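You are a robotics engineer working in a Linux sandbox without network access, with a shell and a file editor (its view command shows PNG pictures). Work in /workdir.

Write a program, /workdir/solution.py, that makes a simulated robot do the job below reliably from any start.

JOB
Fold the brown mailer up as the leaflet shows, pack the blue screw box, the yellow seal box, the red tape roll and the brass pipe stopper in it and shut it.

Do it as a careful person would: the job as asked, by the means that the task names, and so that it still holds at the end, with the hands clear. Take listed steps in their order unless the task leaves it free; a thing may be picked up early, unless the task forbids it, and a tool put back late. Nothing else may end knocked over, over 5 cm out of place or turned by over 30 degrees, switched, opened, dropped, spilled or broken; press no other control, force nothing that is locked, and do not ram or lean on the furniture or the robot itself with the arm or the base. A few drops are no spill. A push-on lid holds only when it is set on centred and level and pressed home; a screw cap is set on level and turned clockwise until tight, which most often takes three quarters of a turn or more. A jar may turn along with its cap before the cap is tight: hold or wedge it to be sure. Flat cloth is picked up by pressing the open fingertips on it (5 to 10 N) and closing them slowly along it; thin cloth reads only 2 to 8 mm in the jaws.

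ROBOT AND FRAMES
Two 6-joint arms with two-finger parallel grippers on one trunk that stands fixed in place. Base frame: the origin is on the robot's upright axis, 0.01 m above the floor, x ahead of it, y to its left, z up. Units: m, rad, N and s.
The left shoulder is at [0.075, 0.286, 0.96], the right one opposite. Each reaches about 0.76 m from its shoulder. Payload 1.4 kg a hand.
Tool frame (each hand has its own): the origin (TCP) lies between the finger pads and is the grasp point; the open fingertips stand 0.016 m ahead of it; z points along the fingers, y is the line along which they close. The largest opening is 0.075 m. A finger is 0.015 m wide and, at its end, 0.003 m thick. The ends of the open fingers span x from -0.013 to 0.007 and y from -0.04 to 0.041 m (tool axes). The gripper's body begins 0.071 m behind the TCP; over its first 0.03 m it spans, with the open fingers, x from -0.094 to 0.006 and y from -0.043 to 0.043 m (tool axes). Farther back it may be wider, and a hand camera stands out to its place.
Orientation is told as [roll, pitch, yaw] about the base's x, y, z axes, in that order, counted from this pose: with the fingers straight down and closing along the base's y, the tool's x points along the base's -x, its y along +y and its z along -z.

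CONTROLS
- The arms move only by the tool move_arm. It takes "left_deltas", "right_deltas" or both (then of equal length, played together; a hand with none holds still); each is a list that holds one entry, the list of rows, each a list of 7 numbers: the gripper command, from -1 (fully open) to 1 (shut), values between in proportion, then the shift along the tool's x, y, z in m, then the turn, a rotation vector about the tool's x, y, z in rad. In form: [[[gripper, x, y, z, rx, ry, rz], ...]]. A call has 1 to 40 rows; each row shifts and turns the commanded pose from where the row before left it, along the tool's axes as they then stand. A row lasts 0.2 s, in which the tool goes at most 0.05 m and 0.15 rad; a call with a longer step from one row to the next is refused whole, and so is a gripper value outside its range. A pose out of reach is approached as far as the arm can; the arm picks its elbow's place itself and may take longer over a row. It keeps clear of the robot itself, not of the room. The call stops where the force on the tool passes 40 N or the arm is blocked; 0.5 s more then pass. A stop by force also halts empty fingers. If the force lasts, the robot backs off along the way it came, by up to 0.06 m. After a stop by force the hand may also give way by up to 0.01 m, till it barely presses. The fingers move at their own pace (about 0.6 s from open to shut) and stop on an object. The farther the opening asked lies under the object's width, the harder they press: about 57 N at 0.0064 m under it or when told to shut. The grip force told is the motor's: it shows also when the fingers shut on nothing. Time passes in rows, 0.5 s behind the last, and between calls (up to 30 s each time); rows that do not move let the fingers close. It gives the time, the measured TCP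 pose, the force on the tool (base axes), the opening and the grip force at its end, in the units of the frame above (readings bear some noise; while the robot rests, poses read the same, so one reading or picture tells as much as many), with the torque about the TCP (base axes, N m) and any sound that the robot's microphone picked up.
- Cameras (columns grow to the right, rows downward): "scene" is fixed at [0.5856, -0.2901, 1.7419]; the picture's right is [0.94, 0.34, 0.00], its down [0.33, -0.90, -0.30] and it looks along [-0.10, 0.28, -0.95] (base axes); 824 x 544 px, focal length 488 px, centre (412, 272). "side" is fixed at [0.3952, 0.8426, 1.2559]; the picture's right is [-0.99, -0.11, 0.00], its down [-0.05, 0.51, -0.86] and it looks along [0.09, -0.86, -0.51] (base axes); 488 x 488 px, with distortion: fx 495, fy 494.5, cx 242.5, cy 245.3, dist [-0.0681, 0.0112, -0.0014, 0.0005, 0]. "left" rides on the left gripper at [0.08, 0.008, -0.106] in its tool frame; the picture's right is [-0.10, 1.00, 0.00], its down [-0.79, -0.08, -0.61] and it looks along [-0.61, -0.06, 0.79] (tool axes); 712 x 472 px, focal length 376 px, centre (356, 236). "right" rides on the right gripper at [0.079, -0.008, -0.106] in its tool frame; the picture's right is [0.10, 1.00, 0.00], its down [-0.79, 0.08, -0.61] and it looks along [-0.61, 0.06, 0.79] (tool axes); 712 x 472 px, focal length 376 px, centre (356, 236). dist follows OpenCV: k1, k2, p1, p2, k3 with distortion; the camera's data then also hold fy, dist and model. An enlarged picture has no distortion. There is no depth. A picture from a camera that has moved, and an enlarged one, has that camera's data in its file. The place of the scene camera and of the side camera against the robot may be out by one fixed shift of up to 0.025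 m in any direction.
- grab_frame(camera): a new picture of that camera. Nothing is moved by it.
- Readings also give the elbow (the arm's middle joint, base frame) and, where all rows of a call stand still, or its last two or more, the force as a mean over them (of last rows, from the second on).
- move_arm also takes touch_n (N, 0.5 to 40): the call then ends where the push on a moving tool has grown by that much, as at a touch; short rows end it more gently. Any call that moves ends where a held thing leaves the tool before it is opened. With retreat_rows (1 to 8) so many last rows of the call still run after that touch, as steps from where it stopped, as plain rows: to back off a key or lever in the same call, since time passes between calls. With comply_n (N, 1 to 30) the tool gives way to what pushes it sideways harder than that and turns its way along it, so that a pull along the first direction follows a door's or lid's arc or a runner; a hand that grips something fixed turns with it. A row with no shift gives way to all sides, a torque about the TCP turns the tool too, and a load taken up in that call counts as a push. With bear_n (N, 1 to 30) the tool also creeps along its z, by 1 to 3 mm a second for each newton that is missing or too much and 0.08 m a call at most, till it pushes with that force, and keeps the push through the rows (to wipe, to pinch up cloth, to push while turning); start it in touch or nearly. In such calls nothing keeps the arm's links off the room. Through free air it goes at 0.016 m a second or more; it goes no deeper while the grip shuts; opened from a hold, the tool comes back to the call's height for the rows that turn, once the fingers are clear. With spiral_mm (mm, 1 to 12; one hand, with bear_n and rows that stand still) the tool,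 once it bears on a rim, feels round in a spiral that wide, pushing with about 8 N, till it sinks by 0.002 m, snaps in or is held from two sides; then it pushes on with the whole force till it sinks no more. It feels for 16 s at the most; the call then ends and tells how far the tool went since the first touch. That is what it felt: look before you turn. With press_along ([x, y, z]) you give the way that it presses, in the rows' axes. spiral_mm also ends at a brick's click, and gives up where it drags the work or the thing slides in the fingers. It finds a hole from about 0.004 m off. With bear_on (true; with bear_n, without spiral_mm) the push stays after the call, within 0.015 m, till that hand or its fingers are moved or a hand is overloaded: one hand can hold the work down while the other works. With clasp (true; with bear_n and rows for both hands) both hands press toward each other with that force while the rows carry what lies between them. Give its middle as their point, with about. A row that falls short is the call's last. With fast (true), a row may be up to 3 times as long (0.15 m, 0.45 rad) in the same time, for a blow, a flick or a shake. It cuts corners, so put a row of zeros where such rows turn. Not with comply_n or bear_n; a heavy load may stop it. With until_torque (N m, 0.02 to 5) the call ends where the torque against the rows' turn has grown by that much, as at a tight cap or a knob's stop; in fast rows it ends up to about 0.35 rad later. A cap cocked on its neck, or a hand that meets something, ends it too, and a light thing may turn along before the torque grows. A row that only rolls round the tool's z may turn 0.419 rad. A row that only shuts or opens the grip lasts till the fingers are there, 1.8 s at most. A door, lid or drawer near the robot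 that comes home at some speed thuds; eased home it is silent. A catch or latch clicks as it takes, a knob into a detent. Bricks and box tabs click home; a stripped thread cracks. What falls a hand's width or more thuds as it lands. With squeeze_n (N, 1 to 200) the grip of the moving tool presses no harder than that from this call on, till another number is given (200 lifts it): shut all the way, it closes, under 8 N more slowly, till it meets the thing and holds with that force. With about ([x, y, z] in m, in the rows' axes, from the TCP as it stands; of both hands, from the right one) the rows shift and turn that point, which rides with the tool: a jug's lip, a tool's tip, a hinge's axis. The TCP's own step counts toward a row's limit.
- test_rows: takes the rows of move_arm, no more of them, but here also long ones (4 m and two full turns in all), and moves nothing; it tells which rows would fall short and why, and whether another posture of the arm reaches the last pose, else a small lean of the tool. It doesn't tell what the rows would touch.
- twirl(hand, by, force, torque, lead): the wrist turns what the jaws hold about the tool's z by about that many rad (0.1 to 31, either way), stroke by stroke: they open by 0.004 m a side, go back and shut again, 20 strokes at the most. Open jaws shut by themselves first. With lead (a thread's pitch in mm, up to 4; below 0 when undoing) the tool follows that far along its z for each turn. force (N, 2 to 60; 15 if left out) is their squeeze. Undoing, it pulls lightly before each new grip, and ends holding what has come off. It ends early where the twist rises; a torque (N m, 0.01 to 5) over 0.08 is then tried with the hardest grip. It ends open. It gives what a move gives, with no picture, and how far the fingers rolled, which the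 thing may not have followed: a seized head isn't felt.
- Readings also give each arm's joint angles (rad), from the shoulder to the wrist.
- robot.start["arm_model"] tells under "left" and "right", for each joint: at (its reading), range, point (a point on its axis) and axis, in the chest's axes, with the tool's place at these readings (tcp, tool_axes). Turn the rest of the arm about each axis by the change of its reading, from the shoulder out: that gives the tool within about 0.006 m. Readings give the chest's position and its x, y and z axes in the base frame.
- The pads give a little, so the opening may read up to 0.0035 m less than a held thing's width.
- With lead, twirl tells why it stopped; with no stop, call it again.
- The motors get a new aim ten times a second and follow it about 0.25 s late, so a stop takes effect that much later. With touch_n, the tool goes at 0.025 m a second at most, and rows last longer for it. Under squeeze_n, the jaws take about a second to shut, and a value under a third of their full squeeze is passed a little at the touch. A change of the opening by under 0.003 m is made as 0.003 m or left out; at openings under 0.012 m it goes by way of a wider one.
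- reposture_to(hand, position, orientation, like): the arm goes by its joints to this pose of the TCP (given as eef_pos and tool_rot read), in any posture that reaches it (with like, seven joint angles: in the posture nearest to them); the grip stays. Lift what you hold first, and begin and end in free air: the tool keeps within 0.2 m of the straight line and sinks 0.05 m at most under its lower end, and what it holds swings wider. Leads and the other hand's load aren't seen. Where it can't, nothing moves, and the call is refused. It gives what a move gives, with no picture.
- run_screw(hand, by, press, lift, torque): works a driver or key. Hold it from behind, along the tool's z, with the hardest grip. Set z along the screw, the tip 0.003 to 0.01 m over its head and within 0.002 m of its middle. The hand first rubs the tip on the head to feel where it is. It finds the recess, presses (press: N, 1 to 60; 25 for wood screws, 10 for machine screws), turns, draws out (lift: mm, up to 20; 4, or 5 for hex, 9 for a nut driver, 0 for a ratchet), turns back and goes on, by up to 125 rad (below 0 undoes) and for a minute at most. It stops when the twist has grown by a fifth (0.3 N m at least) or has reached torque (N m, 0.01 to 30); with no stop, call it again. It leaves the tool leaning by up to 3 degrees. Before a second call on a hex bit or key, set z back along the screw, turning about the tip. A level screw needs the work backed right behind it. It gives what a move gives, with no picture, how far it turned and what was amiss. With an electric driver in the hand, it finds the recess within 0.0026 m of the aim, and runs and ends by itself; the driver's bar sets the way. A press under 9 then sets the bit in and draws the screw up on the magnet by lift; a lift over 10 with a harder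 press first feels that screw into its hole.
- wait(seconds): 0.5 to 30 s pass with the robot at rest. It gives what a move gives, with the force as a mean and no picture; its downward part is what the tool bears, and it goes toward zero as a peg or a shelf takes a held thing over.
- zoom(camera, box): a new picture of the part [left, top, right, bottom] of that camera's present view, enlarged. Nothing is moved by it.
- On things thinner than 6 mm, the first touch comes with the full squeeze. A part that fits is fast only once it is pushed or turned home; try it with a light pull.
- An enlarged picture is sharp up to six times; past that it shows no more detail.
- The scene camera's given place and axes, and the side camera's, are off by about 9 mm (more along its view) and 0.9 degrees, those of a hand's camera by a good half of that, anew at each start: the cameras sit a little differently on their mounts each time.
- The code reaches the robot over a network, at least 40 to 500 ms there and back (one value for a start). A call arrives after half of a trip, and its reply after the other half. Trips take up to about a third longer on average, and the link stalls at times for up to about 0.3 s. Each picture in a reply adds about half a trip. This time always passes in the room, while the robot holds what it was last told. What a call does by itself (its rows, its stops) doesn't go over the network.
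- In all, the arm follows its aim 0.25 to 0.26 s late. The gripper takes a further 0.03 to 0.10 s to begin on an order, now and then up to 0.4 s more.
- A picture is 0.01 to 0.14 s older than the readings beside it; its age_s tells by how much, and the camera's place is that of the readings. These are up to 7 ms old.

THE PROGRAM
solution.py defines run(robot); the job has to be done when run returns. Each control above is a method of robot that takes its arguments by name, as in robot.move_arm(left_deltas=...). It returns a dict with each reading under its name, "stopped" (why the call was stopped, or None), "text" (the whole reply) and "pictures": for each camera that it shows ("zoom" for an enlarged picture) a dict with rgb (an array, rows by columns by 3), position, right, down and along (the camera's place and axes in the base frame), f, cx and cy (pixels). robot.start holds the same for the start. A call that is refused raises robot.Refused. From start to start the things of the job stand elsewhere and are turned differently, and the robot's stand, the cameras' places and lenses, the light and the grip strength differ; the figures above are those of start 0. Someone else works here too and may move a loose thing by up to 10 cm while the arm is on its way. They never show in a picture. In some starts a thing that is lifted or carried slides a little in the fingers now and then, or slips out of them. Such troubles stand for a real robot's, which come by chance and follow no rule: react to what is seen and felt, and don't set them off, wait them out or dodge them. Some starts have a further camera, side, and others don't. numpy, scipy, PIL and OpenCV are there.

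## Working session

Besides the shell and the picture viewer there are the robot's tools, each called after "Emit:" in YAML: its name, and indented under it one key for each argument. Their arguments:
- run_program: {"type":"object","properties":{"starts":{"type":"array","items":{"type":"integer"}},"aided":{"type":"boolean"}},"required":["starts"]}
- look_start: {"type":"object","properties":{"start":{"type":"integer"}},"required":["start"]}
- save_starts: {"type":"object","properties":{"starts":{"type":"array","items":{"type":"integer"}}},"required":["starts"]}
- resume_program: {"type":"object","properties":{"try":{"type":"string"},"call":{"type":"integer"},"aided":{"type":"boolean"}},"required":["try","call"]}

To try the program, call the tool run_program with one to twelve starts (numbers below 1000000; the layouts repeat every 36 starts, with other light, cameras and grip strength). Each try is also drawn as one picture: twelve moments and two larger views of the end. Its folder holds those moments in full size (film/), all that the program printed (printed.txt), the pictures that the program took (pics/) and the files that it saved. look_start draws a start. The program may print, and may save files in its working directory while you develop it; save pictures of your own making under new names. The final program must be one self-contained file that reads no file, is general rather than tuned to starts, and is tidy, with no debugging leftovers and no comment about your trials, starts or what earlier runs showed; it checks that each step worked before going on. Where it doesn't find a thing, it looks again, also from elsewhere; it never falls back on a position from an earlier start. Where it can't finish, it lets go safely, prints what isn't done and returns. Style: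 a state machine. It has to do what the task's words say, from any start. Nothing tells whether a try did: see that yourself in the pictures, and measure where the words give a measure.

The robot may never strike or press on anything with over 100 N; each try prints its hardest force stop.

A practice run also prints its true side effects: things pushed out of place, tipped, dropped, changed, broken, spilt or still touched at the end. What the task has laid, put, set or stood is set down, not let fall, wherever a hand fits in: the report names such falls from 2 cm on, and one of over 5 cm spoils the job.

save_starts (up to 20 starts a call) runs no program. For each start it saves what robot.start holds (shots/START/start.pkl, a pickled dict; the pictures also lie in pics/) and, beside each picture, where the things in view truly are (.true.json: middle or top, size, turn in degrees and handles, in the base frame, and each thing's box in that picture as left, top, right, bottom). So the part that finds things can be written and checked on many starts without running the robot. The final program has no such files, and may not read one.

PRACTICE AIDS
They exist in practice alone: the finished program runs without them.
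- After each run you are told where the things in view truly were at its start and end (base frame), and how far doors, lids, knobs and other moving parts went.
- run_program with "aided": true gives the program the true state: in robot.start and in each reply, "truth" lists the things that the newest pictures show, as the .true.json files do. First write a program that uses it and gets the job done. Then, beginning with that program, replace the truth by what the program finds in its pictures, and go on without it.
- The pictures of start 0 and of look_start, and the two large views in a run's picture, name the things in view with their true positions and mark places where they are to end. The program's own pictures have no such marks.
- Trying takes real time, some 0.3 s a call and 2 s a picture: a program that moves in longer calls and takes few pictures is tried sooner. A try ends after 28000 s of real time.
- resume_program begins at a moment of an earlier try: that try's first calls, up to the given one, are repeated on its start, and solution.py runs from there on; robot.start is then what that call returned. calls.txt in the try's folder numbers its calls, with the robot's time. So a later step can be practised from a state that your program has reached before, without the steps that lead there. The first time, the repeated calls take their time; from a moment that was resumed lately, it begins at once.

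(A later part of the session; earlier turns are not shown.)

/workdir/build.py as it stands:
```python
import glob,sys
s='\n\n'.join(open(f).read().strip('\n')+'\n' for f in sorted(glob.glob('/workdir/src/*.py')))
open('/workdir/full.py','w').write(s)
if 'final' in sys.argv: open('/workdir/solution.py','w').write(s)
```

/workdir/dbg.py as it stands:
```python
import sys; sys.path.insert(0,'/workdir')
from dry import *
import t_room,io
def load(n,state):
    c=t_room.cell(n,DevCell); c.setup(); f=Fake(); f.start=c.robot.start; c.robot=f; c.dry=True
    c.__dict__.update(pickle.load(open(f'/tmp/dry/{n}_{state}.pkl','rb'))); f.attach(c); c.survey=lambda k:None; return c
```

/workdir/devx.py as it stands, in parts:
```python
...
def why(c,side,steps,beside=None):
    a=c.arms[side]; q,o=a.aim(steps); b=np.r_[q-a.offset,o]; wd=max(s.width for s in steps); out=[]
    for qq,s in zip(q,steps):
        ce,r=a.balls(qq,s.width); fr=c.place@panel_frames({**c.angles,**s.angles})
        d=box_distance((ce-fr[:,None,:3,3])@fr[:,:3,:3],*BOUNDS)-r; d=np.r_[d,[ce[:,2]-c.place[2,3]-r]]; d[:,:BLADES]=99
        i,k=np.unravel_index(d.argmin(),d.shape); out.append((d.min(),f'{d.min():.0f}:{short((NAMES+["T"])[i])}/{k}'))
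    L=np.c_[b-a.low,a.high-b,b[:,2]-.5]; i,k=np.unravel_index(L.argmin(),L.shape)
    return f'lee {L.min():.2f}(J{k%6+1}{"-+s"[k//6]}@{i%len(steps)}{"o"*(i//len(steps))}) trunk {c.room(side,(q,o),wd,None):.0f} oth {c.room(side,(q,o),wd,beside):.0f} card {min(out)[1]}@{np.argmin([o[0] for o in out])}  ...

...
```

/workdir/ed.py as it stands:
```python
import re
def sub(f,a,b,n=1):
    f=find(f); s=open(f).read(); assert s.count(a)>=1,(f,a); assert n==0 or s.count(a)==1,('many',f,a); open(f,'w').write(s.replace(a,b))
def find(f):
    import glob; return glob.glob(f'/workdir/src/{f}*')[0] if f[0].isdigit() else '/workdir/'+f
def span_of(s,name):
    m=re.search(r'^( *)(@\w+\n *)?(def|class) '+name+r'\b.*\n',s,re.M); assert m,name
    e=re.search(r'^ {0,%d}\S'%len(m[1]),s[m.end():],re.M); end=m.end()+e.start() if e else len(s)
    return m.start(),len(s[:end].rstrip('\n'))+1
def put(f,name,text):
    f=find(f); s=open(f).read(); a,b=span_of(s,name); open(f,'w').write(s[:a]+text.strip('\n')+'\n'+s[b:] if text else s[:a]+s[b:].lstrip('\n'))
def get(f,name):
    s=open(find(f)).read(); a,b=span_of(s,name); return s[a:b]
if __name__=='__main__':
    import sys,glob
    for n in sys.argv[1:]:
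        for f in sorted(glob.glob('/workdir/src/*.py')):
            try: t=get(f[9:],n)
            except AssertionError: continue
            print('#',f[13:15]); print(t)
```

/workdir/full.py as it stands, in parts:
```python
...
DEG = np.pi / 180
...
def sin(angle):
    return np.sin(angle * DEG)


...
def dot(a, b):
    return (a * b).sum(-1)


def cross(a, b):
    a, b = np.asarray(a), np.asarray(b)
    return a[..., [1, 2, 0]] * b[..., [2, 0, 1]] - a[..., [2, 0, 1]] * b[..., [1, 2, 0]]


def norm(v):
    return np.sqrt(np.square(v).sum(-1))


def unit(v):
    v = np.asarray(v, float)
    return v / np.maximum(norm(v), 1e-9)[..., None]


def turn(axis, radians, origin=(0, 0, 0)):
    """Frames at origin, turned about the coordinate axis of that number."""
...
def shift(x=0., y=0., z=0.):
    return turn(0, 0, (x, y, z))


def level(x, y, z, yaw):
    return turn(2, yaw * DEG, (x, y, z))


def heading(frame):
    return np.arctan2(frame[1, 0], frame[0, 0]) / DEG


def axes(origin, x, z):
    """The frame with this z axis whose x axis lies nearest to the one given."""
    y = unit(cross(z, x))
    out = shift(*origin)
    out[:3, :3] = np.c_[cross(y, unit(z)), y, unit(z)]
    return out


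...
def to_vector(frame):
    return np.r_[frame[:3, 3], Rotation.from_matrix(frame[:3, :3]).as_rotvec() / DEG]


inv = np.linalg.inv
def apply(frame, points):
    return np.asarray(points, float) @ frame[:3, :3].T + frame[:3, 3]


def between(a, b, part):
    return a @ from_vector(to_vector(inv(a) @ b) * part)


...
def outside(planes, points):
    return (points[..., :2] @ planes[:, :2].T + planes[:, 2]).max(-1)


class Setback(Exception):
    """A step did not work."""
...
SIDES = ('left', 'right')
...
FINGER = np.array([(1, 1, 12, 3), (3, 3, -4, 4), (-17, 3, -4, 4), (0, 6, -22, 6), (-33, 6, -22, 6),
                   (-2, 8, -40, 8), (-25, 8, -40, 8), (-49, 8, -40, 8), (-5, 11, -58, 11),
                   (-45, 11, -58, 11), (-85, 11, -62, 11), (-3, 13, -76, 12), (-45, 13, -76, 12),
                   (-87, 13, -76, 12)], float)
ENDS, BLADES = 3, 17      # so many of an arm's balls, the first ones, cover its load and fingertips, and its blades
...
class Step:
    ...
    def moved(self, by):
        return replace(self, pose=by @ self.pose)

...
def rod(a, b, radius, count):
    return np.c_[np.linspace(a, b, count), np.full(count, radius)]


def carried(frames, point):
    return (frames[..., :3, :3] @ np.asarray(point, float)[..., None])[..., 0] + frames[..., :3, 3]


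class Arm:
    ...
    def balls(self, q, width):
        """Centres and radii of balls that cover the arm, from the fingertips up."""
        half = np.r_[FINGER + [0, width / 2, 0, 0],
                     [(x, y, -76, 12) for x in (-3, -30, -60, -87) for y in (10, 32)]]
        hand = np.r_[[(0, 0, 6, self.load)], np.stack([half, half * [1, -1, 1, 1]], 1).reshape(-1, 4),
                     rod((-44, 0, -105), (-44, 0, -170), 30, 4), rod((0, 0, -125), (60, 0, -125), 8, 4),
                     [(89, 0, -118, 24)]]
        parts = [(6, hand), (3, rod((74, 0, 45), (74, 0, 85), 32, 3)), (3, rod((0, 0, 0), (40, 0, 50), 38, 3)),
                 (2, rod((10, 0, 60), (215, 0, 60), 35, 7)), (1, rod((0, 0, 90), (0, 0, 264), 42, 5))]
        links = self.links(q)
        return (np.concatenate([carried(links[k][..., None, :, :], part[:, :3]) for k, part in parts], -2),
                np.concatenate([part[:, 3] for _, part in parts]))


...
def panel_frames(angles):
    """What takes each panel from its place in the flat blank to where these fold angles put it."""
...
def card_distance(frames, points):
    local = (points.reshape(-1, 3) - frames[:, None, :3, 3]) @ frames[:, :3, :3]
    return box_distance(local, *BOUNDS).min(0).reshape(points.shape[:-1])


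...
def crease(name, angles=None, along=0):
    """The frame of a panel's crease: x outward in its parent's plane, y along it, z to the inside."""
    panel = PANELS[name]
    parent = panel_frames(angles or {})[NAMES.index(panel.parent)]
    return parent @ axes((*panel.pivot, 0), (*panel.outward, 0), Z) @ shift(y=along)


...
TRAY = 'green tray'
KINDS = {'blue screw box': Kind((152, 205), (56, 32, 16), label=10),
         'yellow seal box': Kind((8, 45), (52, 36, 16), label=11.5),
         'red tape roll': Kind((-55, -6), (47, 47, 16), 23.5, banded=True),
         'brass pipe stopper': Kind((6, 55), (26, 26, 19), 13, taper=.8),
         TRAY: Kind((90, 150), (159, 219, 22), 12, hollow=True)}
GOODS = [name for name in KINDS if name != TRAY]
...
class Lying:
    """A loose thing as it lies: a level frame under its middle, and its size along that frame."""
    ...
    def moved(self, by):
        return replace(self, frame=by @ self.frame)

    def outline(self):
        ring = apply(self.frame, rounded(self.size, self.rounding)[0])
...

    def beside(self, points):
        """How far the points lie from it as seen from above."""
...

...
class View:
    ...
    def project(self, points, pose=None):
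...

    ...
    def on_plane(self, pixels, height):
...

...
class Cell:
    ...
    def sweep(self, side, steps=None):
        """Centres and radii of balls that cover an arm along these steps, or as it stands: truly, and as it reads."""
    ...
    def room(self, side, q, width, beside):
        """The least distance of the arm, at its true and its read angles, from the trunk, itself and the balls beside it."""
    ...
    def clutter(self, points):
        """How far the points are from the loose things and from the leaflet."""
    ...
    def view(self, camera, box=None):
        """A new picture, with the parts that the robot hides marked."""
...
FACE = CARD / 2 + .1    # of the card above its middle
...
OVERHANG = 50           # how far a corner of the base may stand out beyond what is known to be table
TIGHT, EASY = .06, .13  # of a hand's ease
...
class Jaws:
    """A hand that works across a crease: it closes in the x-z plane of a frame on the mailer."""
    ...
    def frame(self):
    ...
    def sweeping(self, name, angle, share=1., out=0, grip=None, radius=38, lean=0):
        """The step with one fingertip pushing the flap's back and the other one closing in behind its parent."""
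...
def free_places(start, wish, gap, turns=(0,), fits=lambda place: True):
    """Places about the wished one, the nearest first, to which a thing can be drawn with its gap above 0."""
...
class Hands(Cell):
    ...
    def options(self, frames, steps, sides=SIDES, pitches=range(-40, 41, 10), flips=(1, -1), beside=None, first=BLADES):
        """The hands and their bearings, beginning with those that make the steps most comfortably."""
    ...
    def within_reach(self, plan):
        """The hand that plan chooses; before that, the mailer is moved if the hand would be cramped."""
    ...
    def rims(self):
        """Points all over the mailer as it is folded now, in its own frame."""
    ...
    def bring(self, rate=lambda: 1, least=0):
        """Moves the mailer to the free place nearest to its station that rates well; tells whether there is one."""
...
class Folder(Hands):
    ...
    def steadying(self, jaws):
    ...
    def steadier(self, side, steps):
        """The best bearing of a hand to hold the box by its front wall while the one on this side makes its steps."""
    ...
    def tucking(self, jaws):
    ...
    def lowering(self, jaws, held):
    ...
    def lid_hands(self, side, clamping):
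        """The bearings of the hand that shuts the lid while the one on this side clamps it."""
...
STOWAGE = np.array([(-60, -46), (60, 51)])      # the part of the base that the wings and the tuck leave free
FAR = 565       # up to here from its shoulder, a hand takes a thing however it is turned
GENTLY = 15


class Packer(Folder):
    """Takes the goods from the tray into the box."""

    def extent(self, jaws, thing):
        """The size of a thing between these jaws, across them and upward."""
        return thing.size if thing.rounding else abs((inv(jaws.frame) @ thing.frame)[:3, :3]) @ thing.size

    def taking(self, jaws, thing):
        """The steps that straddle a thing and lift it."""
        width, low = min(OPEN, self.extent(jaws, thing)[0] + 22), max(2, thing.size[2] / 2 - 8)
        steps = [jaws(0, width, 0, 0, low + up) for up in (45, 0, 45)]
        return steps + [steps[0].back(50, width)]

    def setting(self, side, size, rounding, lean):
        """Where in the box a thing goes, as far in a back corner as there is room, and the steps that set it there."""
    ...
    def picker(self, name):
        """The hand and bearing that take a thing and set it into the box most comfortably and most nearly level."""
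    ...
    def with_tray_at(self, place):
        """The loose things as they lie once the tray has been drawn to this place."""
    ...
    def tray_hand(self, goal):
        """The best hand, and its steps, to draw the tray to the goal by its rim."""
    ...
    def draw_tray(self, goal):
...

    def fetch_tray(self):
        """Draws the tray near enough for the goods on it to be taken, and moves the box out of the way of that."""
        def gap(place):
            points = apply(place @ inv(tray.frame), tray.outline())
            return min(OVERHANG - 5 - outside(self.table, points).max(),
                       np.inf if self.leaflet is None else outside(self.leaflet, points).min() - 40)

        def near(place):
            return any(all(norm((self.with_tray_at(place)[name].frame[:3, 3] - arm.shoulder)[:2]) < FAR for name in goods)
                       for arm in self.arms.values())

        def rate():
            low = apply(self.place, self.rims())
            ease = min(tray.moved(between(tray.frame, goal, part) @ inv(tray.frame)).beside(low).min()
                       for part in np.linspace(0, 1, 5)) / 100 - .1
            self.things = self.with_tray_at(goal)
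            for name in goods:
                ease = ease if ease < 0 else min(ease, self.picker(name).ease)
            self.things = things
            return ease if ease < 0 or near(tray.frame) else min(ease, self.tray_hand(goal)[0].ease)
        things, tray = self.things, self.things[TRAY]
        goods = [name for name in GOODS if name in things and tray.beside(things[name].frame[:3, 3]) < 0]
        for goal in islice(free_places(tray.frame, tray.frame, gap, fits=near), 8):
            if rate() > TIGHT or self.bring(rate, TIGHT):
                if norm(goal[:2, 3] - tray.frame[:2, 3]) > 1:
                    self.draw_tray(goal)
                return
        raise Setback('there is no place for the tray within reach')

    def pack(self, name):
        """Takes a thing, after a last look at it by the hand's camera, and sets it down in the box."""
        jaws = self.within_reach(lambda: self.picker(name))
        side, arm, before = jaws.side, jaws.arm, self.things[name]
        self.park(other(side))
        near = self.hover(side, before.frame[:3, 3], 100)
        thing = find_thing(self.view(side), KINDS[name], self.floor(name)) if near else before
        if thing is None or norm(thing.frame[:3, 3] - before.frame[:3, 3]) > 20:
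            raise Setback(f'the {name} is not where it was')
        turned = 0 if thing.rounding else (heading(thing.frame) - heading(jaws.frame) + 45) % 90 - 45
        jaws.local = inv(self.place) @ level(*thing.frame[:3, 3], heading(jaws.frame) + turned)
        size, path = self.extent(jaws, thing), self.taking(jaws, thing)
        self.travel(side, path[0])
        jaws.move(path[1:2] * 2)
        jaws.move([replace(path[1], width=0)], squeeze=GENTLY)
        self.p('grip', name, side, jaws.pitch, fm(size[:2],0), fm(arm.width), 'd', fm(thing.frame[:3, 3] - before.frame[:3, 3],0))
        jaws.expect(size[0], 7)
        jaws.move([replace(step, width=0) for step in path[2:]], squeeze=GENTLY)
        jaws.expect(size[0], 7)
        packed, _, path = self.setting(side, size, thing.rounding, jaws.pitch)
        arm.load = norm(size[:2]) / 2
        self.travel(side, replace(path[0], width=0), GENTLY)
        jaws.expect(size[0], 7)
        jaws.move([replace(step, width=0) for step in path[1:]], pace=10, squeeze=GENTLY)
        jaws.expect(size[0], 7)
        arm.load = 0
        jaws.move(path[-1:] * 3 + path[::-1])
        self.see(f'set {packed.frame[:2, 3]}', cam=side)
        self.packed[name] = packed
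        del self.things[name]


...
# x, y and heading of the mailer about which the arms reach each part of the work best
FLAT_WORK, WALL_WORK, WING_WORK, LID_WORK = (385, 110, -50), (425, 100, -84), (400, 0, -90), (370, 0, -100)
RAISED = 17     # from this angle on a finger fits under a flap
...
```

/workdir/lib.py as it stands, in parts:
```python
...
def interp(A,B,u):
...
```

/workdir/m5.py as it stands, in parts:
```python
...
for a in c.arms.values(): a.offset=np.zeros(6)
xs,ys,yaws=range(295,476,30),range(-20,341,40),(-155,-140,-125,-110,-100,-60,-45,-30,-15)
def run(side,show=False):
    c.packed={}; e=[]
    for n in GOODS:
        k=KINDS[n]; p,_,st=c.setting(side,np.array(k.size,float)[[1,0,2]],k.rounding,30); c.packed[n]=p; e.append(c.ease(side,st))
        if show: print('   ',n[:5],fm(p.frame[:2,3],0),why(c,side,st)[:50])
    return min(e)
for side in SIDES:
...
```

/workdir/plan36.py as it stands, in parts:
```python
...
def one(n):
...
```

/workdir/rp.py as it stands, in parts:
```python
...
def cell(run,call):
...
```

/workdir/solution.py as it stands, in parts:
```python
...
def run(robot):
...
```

```bash
tail -n +17 /tmp/bash_jobs.1000/ce50dbf99506/stdout; cd /workdir; cat > m6.py <<'E'
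from dbg import *
import cProfile,pstats
c=load(12,'shut_box'); c.things={}; c.leaflet=None
for a in c.arms.values(): a.offset=np.zeros(6)
s=c; name='left wing'; first=0; sign=-1
def steps(jaws): return [jaws.sweeping(name, first - 50, 0, 45), jaws.sweeping(name, first - 50, 0, 12),*(jaws.sweeping(name, angle) for angle in np.linspace(first, 160, 17)),*[jaws.sweeping(name, 170, grip=0)] * 3][::3]
def main():
  for p in ((370,0,-100),(370,60,-100),(370,100,-100),(370,100,-85),(330,100,-90),(410,80,-90),(410,80,-75)):
    c.place=level(*p[:2],c.height,p[2]); print(p)
    j=c.options([crease(name,c.angles,22)],steps,['left'],(30,36,42,48,54),[sign])[0]; print('  wing',j.pitch,why(c,'left',steps(j))[:55])
    k=c.steadier('left',steps(j))[0]; print('  hold',k.flip,k.pitch,why(c,'right',c.steadying(k),c.sweep('left',steps(j)))[:55])
    k=c.lid_hands('left',steps(j)[-1])[0]; print('  lid',k.flip,k.pitch,why(c,'right',c.tucking(k)[::2]+c.lowering(k,c.tucking(k)[-1])[::2],c.sweep('left',steps(j)[-1:]))[:55])
cProfile.run('main()','/tmp/prof'); pstats.Stats('/tmp/prof').sort_stats('cumtime').print_stats(22)
E
OMP_NUM_THREADS=1 python3 m6.py | cut -c1-130 | grep -v '^$'
```

```text
rows x [290, 320, 350, 380, 410, 440] | groups yaw [-122, -114, -106, -98, -90, -82, -74, -66] | cols y [-30, 0, 30, 60, 90, 120, 150, 180]
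fold_wing right wing
   ........ ........ ........ 0....... 32...... 2221.... 222221.. 22222111
   ........ ........ ........ 1....... 73...... 77520... 6555531. 55555454
   ........ ........ ........ 2....... 841..... 88741... 68887420 .011....
   ........ ........ ........ 2....... 852..... 888520.. 35678641 ........
   ........ ........ ........ 30...... 9630.... 789631.. ........ ........
   ........ ........ ........ 30...... 9631.... 034542.. ........ ........
crease_tuck None
   77777775 77777777 .7777777 ..677777 2.233333 6...0021 66.....1 666.....
   77777777 77777777 47777777 34777777 3.367779 64336665 66442555 66600000
   77777777 77777777 77777777 66777779 33377697 68677776 66686676 66615542
   77777777 77777776 77777779 47777696 43476977 66466668 66668576 6666...5
   77777775 77777799 77777996 57779977 67666788 6654661. 666662.7 66666...
   77776555 77777987 77769977 79997778 6576887. 997667.. 66666666 6666666.
fold_wing left wing
   ........ ........ ........ ........ ........ ...0000. ........ ........
   ........ 11110... 1111111. 22233332 .333333. ..122... ........ ........
   ........ ........ 866530.. 77787741 146771.. ........ ........ ........
   ........ ........ 5320.... 799763.. 1....... ........ ........ ........
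   ........ ........ ........ 2451.... 1....... ........ ........ ........
   ........ ........ ........ ........ ........ ........ ........ ........
(370, 0, -100)
  wing 42 lee 0.36(J4+@0o) trunk 90 oth 90 card 16:l/18@7 q 53 71
  hold 1 -10 lee 0.71(J4+@0) trunk 86 oth 31 card 5:tf/56@1 q 21 103
  lid -1 44 lee 0.41(J4+@6) trunk 54 oth 54 card 33:tf/17@1 q 19 80
(370, 60, -100)
  wing 48 lee 0.24(J4+@0o) trunk 90 oth 90 card 12:l/18@7 q 53 67
  hold 1 -20 lee 0.88(J4+@0) trunk 80 oth 46 card 12:rlw/18@0 q 23 1
  lid -1 36 lee 0.20(J4+@6) trunk 56 oth 39 card 39:tf/17@1 q 32 58
(370, 100, -100)
  wing 54 lee 0.19(J4+@0o) trunk 91 oth 91 card 7:l/18@7 q 53 64 
  hold 1 -20 lee 0.83(J4+@0) trunk 80 oth 36 card 12:rlw/18@0 q 29 9
  lid -1 44 lee 0.52(J1s@6) trunk 54 oth 38 card 33:tf/17@1 q 31 65
(370, 100, -85)
  wing 42 lee 0.44(J6+@7) trunk 103 oth 103 card 16:l/18@7 q 42 9
  hold 1 -20 lee 0.73(J4+@0) trunk 97 oth 37 card 7:tf/56@1 q 34 85 
  lid 1 36 lee -0.25(J6+@15o) trunk 76 oth 75 card 24:tf/20@1 q 39
(330, 100, -90)
  wing 42 lee 0.42(J4+@0o) trunk 105 oth 105 card 16:l/18@7 q 40 
  hold 1 -10 lee 0.62(J4+@0) trunk 57 oth 32 card 7:tf/56@1 q 32 87 
  lid -1 44 lee 0.37(J4+@6) trunk 25 oth 25 card 33:tf/17@1 q 30 65
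(410, 80, -90)
  wing 42 lee 0.31(J4+@0o) trunk 89 oth 89 card 16:l/18@7 q 54 70
  hold 1 -20 lee 0.74(J4+@0) trunk 108 oth 54 card 5:tf/56@1 q 32 87
  lid 1 36 lee -0.26(J6+@15o) trunk 66 oth 66 card 24:tf/20@1 q 42
(410, 80, -75)
  wing 42 lee 0.11(J6+@7) trunk 110 oth 110 card 16:l/18@7 q 35 1
  hold -1 -30 lee 0.22(J6+@0) trunk 106 oth 106 card 24:rlw/17@0 q 32
  lid -1 44 lee -0.33(J4+@6) trunk 60 oth 60 card 4:tf/20@8 q 61 14
Mon Jan  4 08:16:36 2027    /tmp/prof
         1906262 function calls (1906254 primitive calls) in 2.765 seconds
   Ordered by: cumulative time
   List reduced from 200 to 22 due to restriction <22>
   ncalls  tottime  percall  cumtime  percall filename:lineno(function)
        1    0.000    0.000    2.766    2.766 {built-in method builtins.exec}
        1    0.000    0.000    2.766    2.766 <string>:1(<module>)
        1    0.001    0.001    2.766    2.766 /workdir/m6.py:7(main)
       21    0.000    0.000    2.262    0.108 /workdir/devx.py:110(_options)
       21    0.004    0.000    2.262    0.108 /workdir/full.py:1197(options)
      469    0.005    0.000    1.352    0.003 /workdir/full.py:871(ease)
        7    0.000    0.000    1.278    0.183 /workdir/full.py:1698(steadier)
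        7    0.000    0.000    0.659    0.094 /workdir/full.py:1774(lid_hands)
     5558    0.112    0.000    0.603    0.000 /workdir/full.py:1111(__call__)
      934    0.002    0.000    0.586    0.001 /workdir/full.py:879(<genexpr>)
      820    0.010    0.000    0.584    0.001 /workdir/full.py:864(clearance)
      204    0.162    0.001    0.577    0.003 /workdir/full.py:847(room)
     2542    0.149    0.000    0.555    0.000 /workdir/full.py:353(panel_frames)
       42    0.001    0.000    0.533    0.013 /workdir/full.py:1777(<lambda>)
   122272    0.461    0.000    0.529    0.000 /workdir/full.py:51(turn)
     1262    0.028    0.000    0.466    0.000 /workdir/full.py:255(balls)
     2870    0.023    0.000    0.430    0.000 /workdir/full.py:1128(sweeping)
       49    0.001    0.000    0.394    0.008 /workdir/full.py:1765(lowering)
      735    0.002    0.000    0.351    0.000 /workdir/full.py:1766(at)
      735    0.003    0.000    0.343    0.000 /workdir/full.py:1270(along)
     5600    0.019    0.000    0.341    0.000 /workdir/full.py:76(axes)
     2205    0.005    0.000    0.321    0.000 /workdir/full.py:1273(<genexpr>)
```

```bash
cd /workdir && sed -n 1,60p src/35_things.py && python3 ed.py turn axes && head -20 src/10_geometry.py
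```

```text
# ---------------------------------------------------------------- loose things

def rounded(size, radius):
    """Points round a rectangle with rounded corners, and the outward direction at each."""
    angles = (np.arange(0, 360, 90)[:, None] + np.linspace(.01, 89.99, 7)).ravel()
    outward = np.c_[cos(angles), sin(angles), 0 * angles]
    return np.sign(outward) * (np.array(size) / 2 - radius) + radius * outward, outward


@dataclass
class Kind:
    hues: tuple
    size: tuple
    rounding: float = 0
    label: float = 0        # width of the white strip on its top
    taper: float = 1        # of its top against its foot
    banded: bool = False    # its sides have another colour
    hollow: bool = False

    def skin(self):
        """The corners of its coloured faces about its middle, and where each one's face looks."""
        ring, outward = rounded(self.size, self.rounding)
        up = np.tile(Z, (len(ring), 1))
        top, foot = ring * self.taper + up * self.size[2] / 2, ring - up * self.size[2] / 2
        faces = [(np.maximum(top, (-np.inf, self.label - self.size[1] / 2, 0)), up), (foot, -up)]
        return np.concatenate(faces if self.banded else faces + [(top, outward), (foot, outward)], 1)


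TRAY = 'green tray'
KINDS = {'blue screw box': Kind((152, 205), (56, 32, 16), label=10),
         'yellow seal box': Kind((8, 45), (52, 36, 16), label=11.5),
         'red tape roll': Kind((-55, -6), (47, 47, 16), 23.5, banded=True),
         'brass pipe stopper': Kind((6, 55), (26, 26, 19), 13, taper=.8),
         TRAY: Kind((90, 150), (159, 219, 22), 12, hollow=True)}
GOODS = [name for name in KINDS if name != TRAY]


@dataclass
class Lying:
    """A loose thing as it lies: a level frame under its middle, and its size along that frame."""
    frame: np.ndarray
    size: np.ndarray
    rounding: float
    hollow: bool = False

    def moved(self, by):
        return replace(self, frame=by @ self.frame)

    def outline(self):
        ring = apply(self.frame, rounded(self.size, self.rounding)[0])
        return np.linspace(ring, np.roll(ring, 1, 0), 6, endpoint=False).reshape(-1, 3)

    def beside(self, points):
        """How far the points lie from it as seen from above."""
        half = self.size[:2] / 2 - self.rounding
        return box_distance(apply(inv(self.frame), points)[..., :2], -half, half) - self.rounding

    def distance(self, points):
        aside = abs(self.beside(points) + 2) - 2 if self.hollow else self.beside(points)
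        return box_distance(np.stack([aside, points[..., 2] - self.frame[2, 3] - self.size[2]], -1), -np.inf, 0)
# 10
def turn(axis, radians, origin=(0, 0, 0)):
    """Frames at origin, turned about the coordinate axis of that number."""
    radians = np.asarray(radians, float)
    out = np.zeros(radians.shape + (4, 4))
    i, j = (axis + 1) % 3, (axis + 2) % 3
    out[..., axis, axis] = out[..., 3, 3] = 1
    out[..., i, i] = out[..., j, j] = np.cos(radians)
    out[..., j, i] = np.sin(radians)
    out[..., i, j] = -np.sin(radians)
    out[..., :3, 3] = origin
    return out

# 10
def axes(origin, x, z):
    """The frame with this z axis whose x axis lies nearest to the one given."""
    y = unit(cross(z, x))
    out = shift(*origin)
    out[:3, :3] = np.c_[cross(y, unit(z)), y, unit(z)]
    return out

"""Folds a flat mailer blank into a box, packs four things into it and shuts it.

Lengths are in mm, forces in N; angles are in degrees except for joint angles.
"""
import re
from contextlib import suppress
from dataclasses import dataclass, field, replace
from heapq import heapify, heappop, heappush
from itertools import combinations, islice, product

import cv2
import numpy as np
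from scipy import ndimage
from scipy.optimize import least_squares
from scipy.spatial import ConvexHull
from scipy.spatial.distance import cdist
from scipy.spatial.transform import Rotation

# ---------------------------------------------------------------- geometry
```

```bash
cd /workdir && python3 - <<'E'
from ed import *
sub('80','''GENTLY = 15
''','''GENTLY = 15
# heading, pitch and tilt with which a hand may fit between the walls and the lid
BEARINGS = [*product([0], (15, 25, 35, 45), (0, -11, 11)), *product([90], (2, 13, 24), (-8, 3, 14, 24)),
            *product([-90], (2, 13, 24), (8, -3, -14, -24))]
# x, y and heading of the box about which each hand reaches into it best
PACKING = {'right': (385, 80, -100), 'left': (375, 200, -50)}


@dataclass
class Errand:
    """How a thing gets into the box: the jaws that take it, where it will lie, and the steps that set it there."""
    ease: float
    askew: float = 0
    jaws: Jaws = None
    packed: Lying = None
    steps: list = ()
''')
put('80','setting','''
    def stowed(self, thing):
        """A thing moved from the middle of the box as far into a back corner as it and the fingers beside it have room."""
        fingers = list(product((-thing.size[0] / 2 - 6, thing.size[0] / 2 + 6), (-10, 0, 10), [0]))
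        points, half = np.r_[thing.outline()[::3], thing.outline()[::9] / 2, apply(thing.frame, fingers)], thing.outline().max(0)
        spots = np.array(list(product(*np.linspace(STOWAGE[0] + half[:2], STOWAGE[1] - half[:2], 21).T, [0])))
        gaps = np.min([packed.beside(spots[:, None] + points).min(1) for packed in self.packed.values()], 0, initial=8)
        return thing.moved(shift(*spots[np.argmax(100 * gaps + abs(spots[:, 0]) + 1.1 * spots[:, 1])])), gaps.max()

    def settings(self, side, size, rounding):
        """The ways in which a hand can set down in the box what it holds: ease, pitch, tilt, the thing there, the steps."""
        spots = {yaw: self.stowed(Lying(level(0, 0, FACE, yaw), size, rounding)) for yaw in (0, 90, -90)}
        for yaw, pitch, tilt in BEARINGS:
            thing, gap = spots[yaw]
            jaws = Jaws(self, side, thing.frame, -1, pitch)
            low = max(2, size[2] / 2 - 8) + size[0] * abs(sin(tilt)) / 2 - 2
            steps = [jaws(tilt, size[0] + 10, 0, 0, z).moved(shift(*self.place[:3, 1] * back))
                     for z, back in ((105, -20), (80, 0), (low + 12, 0), (low, 0))]
            if gap > 0 and (ease := min(self.ease(side, steps, first=ENDS), gap / 20)) >= 0:
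                yield ease, pitch, tilt, thing, steps
''')
put('80','picker','''
    def errand(self, name, sides=SIDES):
        """The most comfortable way to take a thing and to set it into the box, and of those the most nearly level one."""
        thing, self.handled, errands = self.things[name], name, [Errand(-1)]
        for side in sides:
            outward = heading(axes(X, thing.frame[:3, 3] - self.arms[side].shoulder, Z)) - heading(thing.frame)
            yaws, settings = outward + np.arange(-60, 241, 30) if thing.rounding else range(0, 360, 90), {}
            for jaws in self.options([inv(self.place) @ thing.frame @ turn(2, (yaw - 180) * DEG) for yaw in yaws],
                                     lambda jaws: self.taking(jaws, thing), [side], (6, 14, 22, 30, 38), [-1], first=ENDS):
                size = self.extent(jaws, thing).round()
                if jaws.ease >= 0 and size[0] not in settings:
                    settings[size[0]] = list(self.settings(side, size, thing.rounding))
                for ease, pitch, tilt, packed, steps in settings.get(size[0], ()):
                    askew, up = np.hypot(pitch - jaws.pitch, tilt), shift(z=size[1] * abs(sin(pitch - jaws.pitch)) / 2)
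                    errands.append(Errand(min(jaws.ease, ease, (ASKEW - askew) / 50), askew, jaws, packed,
                                          [step.moved(up) for step in steps]))
        self.handled = None
        return max(errands, key=lambda errand: min(errand.ease, EASY + .03) - errand.askew / 1000)
''')
sub('80','GENTLY = 15\n','GENTLY = 15\nASKEW = 28      # a thing that is let go at less than this angle settles on its foot\n')
put('80','fetch_tray','''
    def fetch_tray(self):
        """Draws the tray near enough for a hand to take the goods on it, and moves the box out of the way of that."""
        def gap(place):
            points = apply(place @ inv(tray.frame), tray.outline())
            return min(OVERHANG - 5 - outside(self.table, points).max(),
                       np.inf if self.leaflet is None else outside(self.leaflet, points).min() - 40)

        def near(place):
            return all(norm((self.with_tray_at(place)[name].frame[:3, 3] - self.arms[side].shoulder)[:2]) < FAR
                       for name in goods)

        def rate():
            low = apply(self.place, self.rims()[self.rims()[:, 2] < 50])
            ease = min(tray.moved(between(tray.frame, goal, part) @ inv(tray.frame)).beside(low).min()
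                       for part in np.linspace(0, 1, 5)) / 100 - .1
            self.things, self.packed = self.with_tray_at(goal), dict(packed)
            for name in goods:
                if ease >= 0:
                    errand = self.errand(name, [side])
                    ease, self.packed[name] = min(ease, errand.ease), errand.packed
                    del self.things[name]
            self.things, self.packed = things, packed
            return ease if ease < 0 or near(tray.frame) else min(ease, self.tray_hand(goal)[0].ease)
        things, packed, tray = self.things, self.packed, self.things[TRAY]
        goods = [name for name in GOODS if name in things and tray.beside(things[name].frame[:3, 3]) < 0]
        for side, self.station in PACKING.items():
            for goal in islice(free_places(tray.frame, tray.frame, gap, fits=near), 3):
                if rate() > TIGHT or self.bring(rate, TIGHT):
                    if not near(tray.frame):
                        self.draw_tray(goal)
                    return
        raise Setback('there is no place for the tray within reach')
''')
sub('80','''        jaws = self.within_reach(lambda: self.picker(name))
        side, arm, before = jaws.side, jaws.arm, self.things[name]''','''        errand = self.within_reach(lambda: self.errand(name))
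        jaws, side, arm, before = errand.jaws, errand.jaws.side, errand.jaws.arm, self.things[name]''')
sub('80','''        packed, _, path = self.setting(side, size, thing.rounding, jaws.pitch)
        arm.load = norm(size[:2]) / 2''','''        path, arm.load = errand.steps, norm(size[:2]) / 2''')
sub('80','''        self.see(f'set {packed.frame[:2, 3]}', cam=side)
        self.packed[name] = packed''','''        self.see(f'set {to_vector(errand.packed.frame)[[0,1,5]]} {errand.askew:.0f}', cam=side)
        self.packed[name] = errand.packed''')
sub('90','(400, 0, -90), (370, 0, -100)','(370, 50, -80), (360, 50, -98)')
E
python3 build.py; python3 - <<'E'
s=open('/workdir/m5.py').read()
a=s.index("        k=KINDS"); b=s.index("    return min(e)")
s=s[:a]+"""        k=KINDS[n]; L=list(c.settings(side,np.array(k.size,float)[[1,0,2]],k.rounding))
        if not L: return -1
        L=max(L,key=lambda l:l[0]); c.packed[n]=L[3]; e.append(L[0])
        if show: print('   ',n[:5],fm(to_vector(L[3].frame)[[0,1,5]],0),L[1:3],why(c,side,L[4])[:50])
"""+s[b:]
s=s.replace("range(295,476,30),range(-20,341,40),(-155,-140,-125,-110,-100,-60,-45,-30,-15)","range(275,476,45),range(0,301,60),(-125,-105,-85,-65,-45)")
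open('/workdir/m5.py','w').write(s)
E
time OMP_NUM_THREADS=1 python3 m5.py
```

```text
left [0, 60, 120, 180, 240, 300] (-125, -105, -85, -65, -45)
275 ...... ...... ...... ...... ...... 
320 ...... ...... ...... ...... 222222 
365 000000 .00000 440000 444400 244444 
410 000000 000000 400000 444400 244444 
455 000000 000000 100000 444300 244444 
right [0, 60, 120, 180, 240, 300] (-125, -105, -85, -65, -45)
275 ...... ...... ...... ...... ...... 
320 ..2... ...... ...... ...... 0000.. 
365 42.... 222... 0402.. 0000.. 0000.. 
410 42.... 444... 000... 000... 0000.. 
455 4..... 34.... 000... 000... 000... 
(425, 100, -84)
    blue  -44 23 0 (45, -11) lee 0.82(J1s@1o) trunk 78 oth 78 card 3:fw/24@3 q 
    yello 42 25 0 (45, 11) lee 0.85(J1s@1o) trunk 88 oth 88 card 5:fw/23@3 q 
    red t 0 -23 0 (25, 0) lee 0.53(J1s@1o) trunk 76 oth 76 card 0:fw/18@3 q 
    brass -5 38 90 (13, 24) lee 0.49(J1s@1o) trunk 81 oth 81 card 8:tf/56@2 q 
(325, 180, -80)
    blue  -32 35 90 (24, 24) lee 0.54(J1s@1o) trunk 82 oth 82 card 2:rwt/53@3 q
    yello 34 33 90 (2, 24) lee 0.24(J1s@1o) trunk 73 oth 73 card 11:l/18@3 q 
real	1m29.150s
user	1m26.823s
sys	0m1.822s
```

```bash
cd /workdir && python3 - <<'E'
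from ed import *
sub('20','''        half = np.r_[FINGER + [0, width / 2, 0, 0],
                     [(x, y, -76, 12) for x in (-3, -30, -60, -87) for y in (10, 32)]]
        hand = np.r_[[(0, 0, 6, self.load)], np.stack([half, half * [1, -1, 1, 1]], 1).reshape(-1, 4),
                     rod((-44, 0, -105), (-44, 0, -170), 30, 4), rod((0, 0, -125), (60, 0, -125), 8, 4),
                     [(89, 0, -118, 24)]]
        parts = [(6, hand), (3, rod((74, 0, 45), (74, 0, 85), 32, 3)), (3, rod((0, 0, 0), (40, 0, 50), 38, 3)),
                 (2, rod((10, 0, 60), (215, 0, 60), 35, 7)), (1, rod((0, 0, 90), (0, 0, 264), 42, 5))]
        links = self.links(q)
''','''        parts, links = [(6, hand_balls(width, self.load)), *LIMBS], self.links(q)
''')
sub('20','''def carried(frames''','''WRIST = np.r_[rod((-44, 0, -105), (-44, 0, -170), 30, 4), rod((0, 0, -125), (60, 0, -125), 8, 4), [(89, 0, -118, 24)]]
LIMBS = [(3, rod((74, 0, 45), (74, 0, 85), 32, 3)), (3, rod((0, 0, 0), (40, 0, 50), 38, 3)),
         (2, rod((10, 0, 60), (215, 0, 60), 35, 7)), (1, rod((0, 0, 90), (0, 0, 264), 42, 5))]


def hand_balls(width, load=0):
    half = np.r_[FINGER + [0, width / 2, 0, 0], [(x, y, -76, 12) for x in (-3, -30, -60, -87) for y in (10, 32)]]
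    return np.r_[[(0, 0, 6, load)], np.stack([half, half * [1, -1, 1, 1]], 1).reshape(-1, 4), WRIST]


def carried(frames''')
import re
s=open('src/80_packing.py').read(); a=s.index('# heading, pitch'); b=s.index('# x, y and heading of the box'); open('src/80_packing.py','w').write(s[:a]+s[b:])
put('80','settings','''
    def settings(self, side, size, rounding):
        """The ways in which a hand can set down in the box what it holds: ease, pitch, tilt, the thing there, the steps."""
        def step(pitch, tilt, up=0, back=0):
            low = max(2, size[2] / 2 - 8) + size[0] * abs(sin(tilt)) / 2 - 2
            return Jaws(self, side, shift(y=-back) @ thing.frame, -1, pitch)(tilt, size[0] + 10, 0, 0, low + up)
        hand, frames = hand_balls(size[0] + 10)[ENDS:], self.place @ panel_frames(self.angles)
        for yaw, pitches, tilts in ((0, range(12, 49, 4), range(-12, 13, 4)), (90, range(0, 29, 7), range(-12, 25, 4)),
                                    (-90, range(0, 29, 7), range(-24, 13, 4))):
            thing, gap = self.stowed(Lying(level(0, 0, FACE, yaw), size, rounding))
            bearings = np.array(list(product(pitches, tilts)))
            centres = np.array([apply(step(*bearing).pose, hand[:, :3]) for bearing in bearings])
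            room = np.minimum((card_distance(frames, centres) - hand[:, 3]).min(1), gap)
            for pitch, tilt in bearings[np.argsort(abs(bearings[:, 1]) / 12 - np.minimum(room, 4))[:min(5, sum(room > 1))]]:
                steps = [step(pitch, tilt, *part) for part in ((100, 20), (75, 0), (12, 0), (0, 0))]
                if (ease := self.ease(side, steps)) >= 0:
                    yield ease, pitch, tilt, thing, steps
''')
E
python3 build.py; time OMP_NUM_THREADS=1 python3 m5.py
```

```text
left [0, 60, 120, 180, 240, 300] (-125, -105, -85, -65, -45)
275 ...... ...... ...... ...... ...... 
320 ...... ...... ...... ...... 222222 
365 .....6 ...... 65.... 77777. 999999 
410 ...... ...... 99.... 9999.. 899999 
455 ...... ...... 9..... 9999.. 599999 
right [0, 60, 120, 180, 240, 300] (-125, -105, -85, -65, -45)
275 ...... ...... ...... ...... ...... 
320 664... 000... ...... ...... ...... 
365 99.... 668... 566... ...... ...... 
410 9..... 99.... .9.... ...... ...... 
455 92.... 9..... 09.... ...... ...... 
(425, 100, -84)
    blue  -44 23 0 (np.int64(40), np.int64(-8)) lee 0.64(J1s@1o) trunk 84 oth 84 card 7:l/21@2 q 4
    yello 34 33 90 (np.int64(14), np.int64(24)) lee 0.77(J1s@1o) trunk 92 oth 92 card 11:l/18@2 q 
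    red t 37 -18 0 (np.int64(24), np.int64(4)) lee 0.58(J4+@0) trunk 85 oth 85 card 4:fw/17@3 q 4
(325, 180, -80)
    blue  -32 35 90 (np.int64(21), np.int64(24)) lee 0.43(J1s@1o) trunk 79 oth 79 card 6:rwt/53@3 q
    yello 34 33 90 (np.int64(14), np.int64(24)) lee 0.70(J1s@1o) trunk 89 oth 89 card 11:l/18@3 q 
real	0m59.126s
user	0m54.028s
sys	0m4.990s
```

```bash
cd /workdir && python3 - <<'E'
from ed import *
put('80','stowed','''
    def stowed(self, size, rounding):
        """Where a thing lies as far in a back corner of the box as it and the fingers beside it have room."""
        thing = Lying(shift(z=FACE), size, rounding)
        fingers = list(product((-size[0] / 2 - 6, size[0] / 2 + 6), (-10, 0, 10), [0]))
        points = np.r_[thing.outline()[::3], thing.outline()[::9] / 2, fingers]
        spots = np.array(list(product(*np.linspace(STOWAGE[0] + size[:2] / 2, STOWAGE[1] - size[:2] / 2, 21).T, [0])))
        gaps = np.min([packed.beside(spots[:, None] + points).min(1) for packed in self.packed.values()], 0, initial=8)
        return thing.moved(shift(*spots[np.argmax(100 * gaps + abs(spots[:, 0]) + 1.1 * spots[:, 1])]))
''')
put('80','settings','''
    def setting(self, side, packed, lean):
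        """The steps that set a thing down which was taken at this lean, and how far it is then from level."""
        x, y, _ = packed.frame[:3, 3]
        jaws, size = Jaws(self, side, packed.frame, -1, np.interp(y, (-24, 33), (18, 45))), packed.size     # under the lid
        tilt = np.sign(x) * np.interp(abs(x) + size[0] / 2, (48, 66), (0, 11))      # away from the side wall
        low = max(2, size[2] / 2 - 8) + dot(size[:2], abs(sin(np.array([tilt, jaws.pitch - lean])))) / 2 - 2
        return ([jaws(tilt, size[0] + 10, 0, 0, z, y=back) for z, back in ((105, -20), (80, 0), (low + 12, 0), (low, 0))],
                abs(jaws.pitch - lean))
''')
put('80','errand','''
    def errand(self, name, sides=SIDES):
        """The most comfortable way to take a thing and to set it into the box, and of those the most nearly level one."""
        thing, self.handled, errands = self.things[name], name, [Errand(-1)]
        stowed = cache(lambda *size: self.stowed(np.array(size), thing.rounding))
        for side in sides:
            outward = heading(axes(X, thing.frame[:3, 3] - self.arms[side].shoulder, Z)) - heading(thing.frame)
            yaws = outward + np.arange(0, 360, 30) if thing.rounding else range(0, 360, 90)
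            for jaws in self.options([inv(self.place) @ thing.frame @ turn(2, yaw * DEG) for yaw in yaws],
                                     lambda jaws: self.taking(jaws, thing), [side], (14, 22, 30, 38), [-1], first=ENDS)[:6]:
                if jaws.ease >= 0:
                    packed = stowed(*self.extent(jaws, thing).round())
                    steps, askew = self.setting(side, packed, jaws.pitch)
                    errands.append(Errand(min(jaws.ease, self.ease(side, steps), (ASKEW - askew) / 50),
                                          askew, jaws, packed, steps))
        self.handled = None
        return max(errands, key=lambda errand: min(errand.ease, EASY + .03) - errand.askew / 1000)
''')
sub('10','from heapq','from functools import cache\nfrom heapq')
sub('80',"'right': (385, 80, -100), 'left': (375, 200, -50)","'right': (375, 90, -96), 'left': (375, 220, -45)")
E
python3 build.py; cat > p36 <<'E'
#!/bin/sh
sed -E "s/\[.*'(\w+)', '\w+', '\w+', '\w+'\]/\1/; s/( \w+:False,[0-9.]+)+/ X/g" /tmp/p36.txt | cut -c1-${2:-230} | tail -n +${1:-1}
E
chmod +x p36; OMP_NUM_THREADS=1 timeout 570 python3 plan36.py "[3,7,10,13,4,0,2,6,8,9]" bring_tray > /tmp/p36.txt 2>&1; ./p36
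```

```text
3: FAIL shut_box/fold_wing: the hands do not reach the work 88s X bt:375,280,-45 T489,5,ri T609,-75,ri frw:370,50,-80 X
7: ok 23s bt:355,130,-96 T478,-48,ri T638,-108,ri frw:370,50,-80 sb:340,30,-92
10: ok 76s X bt:395,240,-33 T520,30,ri T640,-50,ri frw:370,50,-80 sb:340,10,-98
13: ok 32s X bt:415,260,-39 T471,27,ri T651,-53,ri frw:370,50,-80 sb:360,50,-98
4: ok 37s bt:335,260,-39 T526,103,l T666,83,l frw:370,150,-74 sb:340,170,-98
0: FAIL shut_box/fold_wing: the hands do not reach the work 167s X bt:395,260,-45 T477,-21,ri T637,-181,ri frw:370,50,-80 X
2: ok 18s bt:375,110,-96 T536,-99,ri T696,-199,ri frw:370,50,-80 sb:360,50,-92
6: ok 11s T573,-151,ri T593,-131,ri frw:370,50,-80 sb:360,50,-98
8: ok 15s T549,-180,ri T589,-180,ri frw:370,50,-80 sb:340,70,-86
9: ok 21s bt:375,90,-96 T507,-97,ri T587,-117,ri frw:370,50,-80 sb:320,50,-86 X
```

```bash
cd /workdir && python3 - <<'E'
s=open('m6.py').read()
s=s.replace("load(12,","load(int(sys.argv[1]),").replace("for a in c.arms.values(): a.offset=np.zeros(6)","for a in c.arms.values(): print(a.offset/DEG)").replace("(370,0,-100),(370,60,-100),(370,100,-100),(370,100,-85),(330,100,-90),(410,80,-90),(410,80,-75)","(360,50,-98),(360,20,-108)")
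s=s[:s.index("cProfile.run")]+"main()\n"
open('m6.py','w').write(s)
E
for n in 3 0 9; do python3 m6.py $n; done
```

```text
[ 3.7 -4.   0.8 -1.  -0.8 -0.4]
[-3.6 -0.4 -1.6  4.   0.4 -0.6]
(360, 50, -98)
  wing 42 lee 0.29(J4+@0o) trunk 88 oth 88 card 16:l/18@7 q 51 75
  hold 1 -10 lee 0.73(J4+@0) trunk 59 oth 33 card 9:tf/56@1 q 28 93 
  lid -1 36 lee 0.25(J4+@6) trunk 28 oth 28 card 39:tf/17@1 q 30 61
(360, 20, -108)
  wing 54 lee 0.14(J4+@0o) trunk 80 oth 80 card 7:l/18@7 q 58 54 
  hold 1 -20 lee 0.97(J3+@5o) trunk 44 oth 39 card 12:rlw/18@0 q 15 
  lid -1 36 lee 0.54(J4+@6) trunk 26 oth 22 card 39:tf/17@1 q 19 77
[ 0.2 -0.2  1.2  0.2 -1.   0.7]
[ 2.3  1.7 -1.3 -2.3 -1.1  0.1]
(360, 50, -98)
  wing 42 lee 0.36(J4+@0o) trunk 90 oth 90 card 16:l/18@7 q 53 76
  hold 1 -10 lee 0.69(J4+@0) trunk 79 oth 33 card 9:tf/56@1 q 29 96 
  lid -1 36 lee 0.22(J4+@6) trunk 43 oth 43 card 39:tf/17@1 q 29 67
(360, 20, -108)
  wing 54 lee 0.22(J4+@0o) trunk 83 oth 83 card 7:l/18@7 q 59 57 
  hold 1 -20 lee 0.95(J3+@5o) trunk 54 oth 39 card 12:rlw/18@0 q 17 
  lid -1 44 lee 0.48(J3+@12) trunk 41 oth 38 card 33:tf/17@1 q 13 9
[-1.4  0.4 -3.   1.2  2.1 -0.8]
[ 0.8  0.5 -0.7 -1.6 -3.7  2.5]
(360, 50, -98)
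  wing 42 lee 0.37(J4+@0o) trunk 91 oth 91 card 16:l/18@7 q 53 76
  hold 1 -20 lee 0.92(J4+@0) trunk 77 oth 45 card 12:rlw/18@0 q 21 1
  lid -1 36 lee 0.23(J4+@6) trunk 43 oth 43 card 39:tf/17@1 q 29 67
(360, 20, -108)
  wing 54 lee 0.24(J4+@0o) trunk 83 oth 83 card 7:l/18@7 q 59 57 
  hold 1 -30 lee 0.76(J3+@5o) trunk 49 oth 49 card 13:rlw/26@1 q 10 
  lid -1 44 lee 0.50(J3+@12) trunk 42 oth 38 card 33:tf/17@1 q 13 9
```

```bash
cd /workdir && python3 - <<'E'
s=open('devx.py').read()
s=s.replace(" card {min(out)[1]}"," clut {(c.clutter(a.balls(q,wd)[0])-r).min():.0f} card {min(out)[1]}")
open('devx.py','w').write(s)
s=open('m6.py').read().replace("c.things={}; c.leaflet=None","").replace(':55]',':65]'); open('m6.py','w').write(s)
E
for n in 3 0; do python3 m6.py $n | sed -n 4,6p; done; for n in $(seq 0 35); do [ -f shots/$n/pics/000_side.png ] && echo -n "$n "; done; python3 mont.py 4 0.8 $(for n in 0 2 3 5 6 8 9 11 12 14 15; do ls shots/$n/pics/000_side.png 2>/dev/null; done | head -4)
```

```text
  wing 54 lee 0.36(J4+@0o) trunk 96 oth 96 clut -74 card 7:l/18@7 q 45 78 6
  hold 1 -20 lee 0.95(J4+@0) trunk 56 oth 34 clut 188 card 12:rlw/18@0 q 20 10
  lid -1 44 lee 0.54(J4+@6) trunk 27 oth 27 clut 157 card 33:tf/17@1 q 23 74 
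  wing 54 lee 0.44(J4+@0o) trunk 98 oth 98 clut -53 card 7:l/18@7 q 46 80 6
  hold 1 -20 lee 0.91(J4+@0) trunk 77 oth 34 clut 229 card 12:rlw/18@0 q 21 10
  lid -1 44 lee 0.49(J4+@6) trunk 40 oth 38 clut 178 card 33:tf/17@1 q 23 79 
0 1 2 3 4 5 6 7 8 9 10 11 12 13 14 15 16 17 18 19 20 21 22 23 24 25 26 27 28 29 30 31 32 33 34 35 
```

View /workdir/pics/m.png

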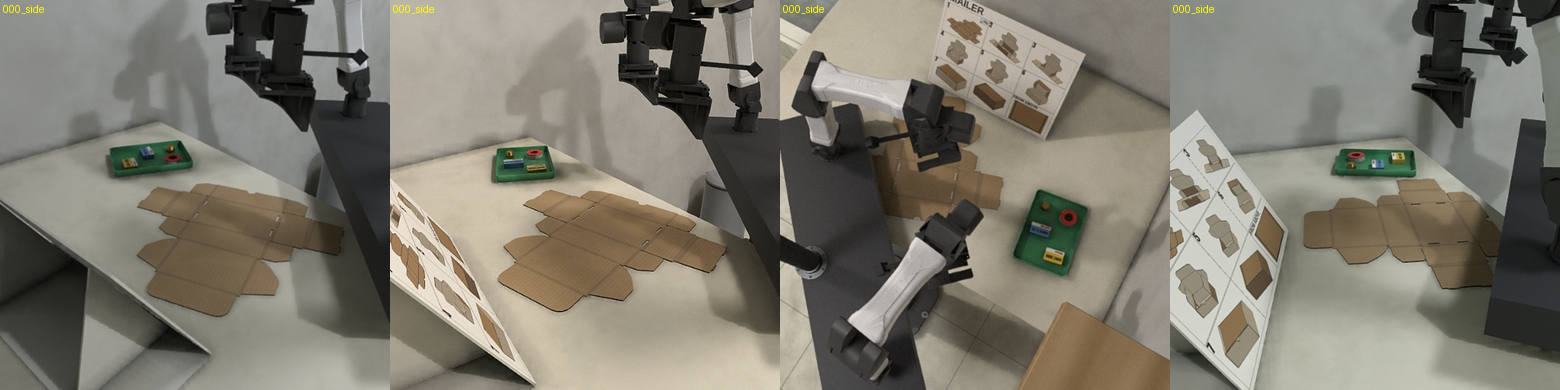

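```bash
cd /workdir && python3 - <<'E'
from dbg import *
c=t_room.cell(5,Job); v=c.view('scene')
B=v.on_plane(np.array([(176,189),(377,183.)]),c.height); top=np.array([(139,54),(370,48.)])
n=cross(Z,unit(B[1]-B[0]))
r=least_squares(lambda p:(v.project(B+n*p[0]+Z*p[1])[0]-top).ravel(),[100,300]); print(B,norm(B[1]-B[0]),r.x,r.fun)
E
```

```text
[[402.5 625.6 743. ]
 [573.  236.2 743. ]] 425.0173873256603 [154.8 259.6] [ 0.1  0.2 -0.8 -0.2]
```

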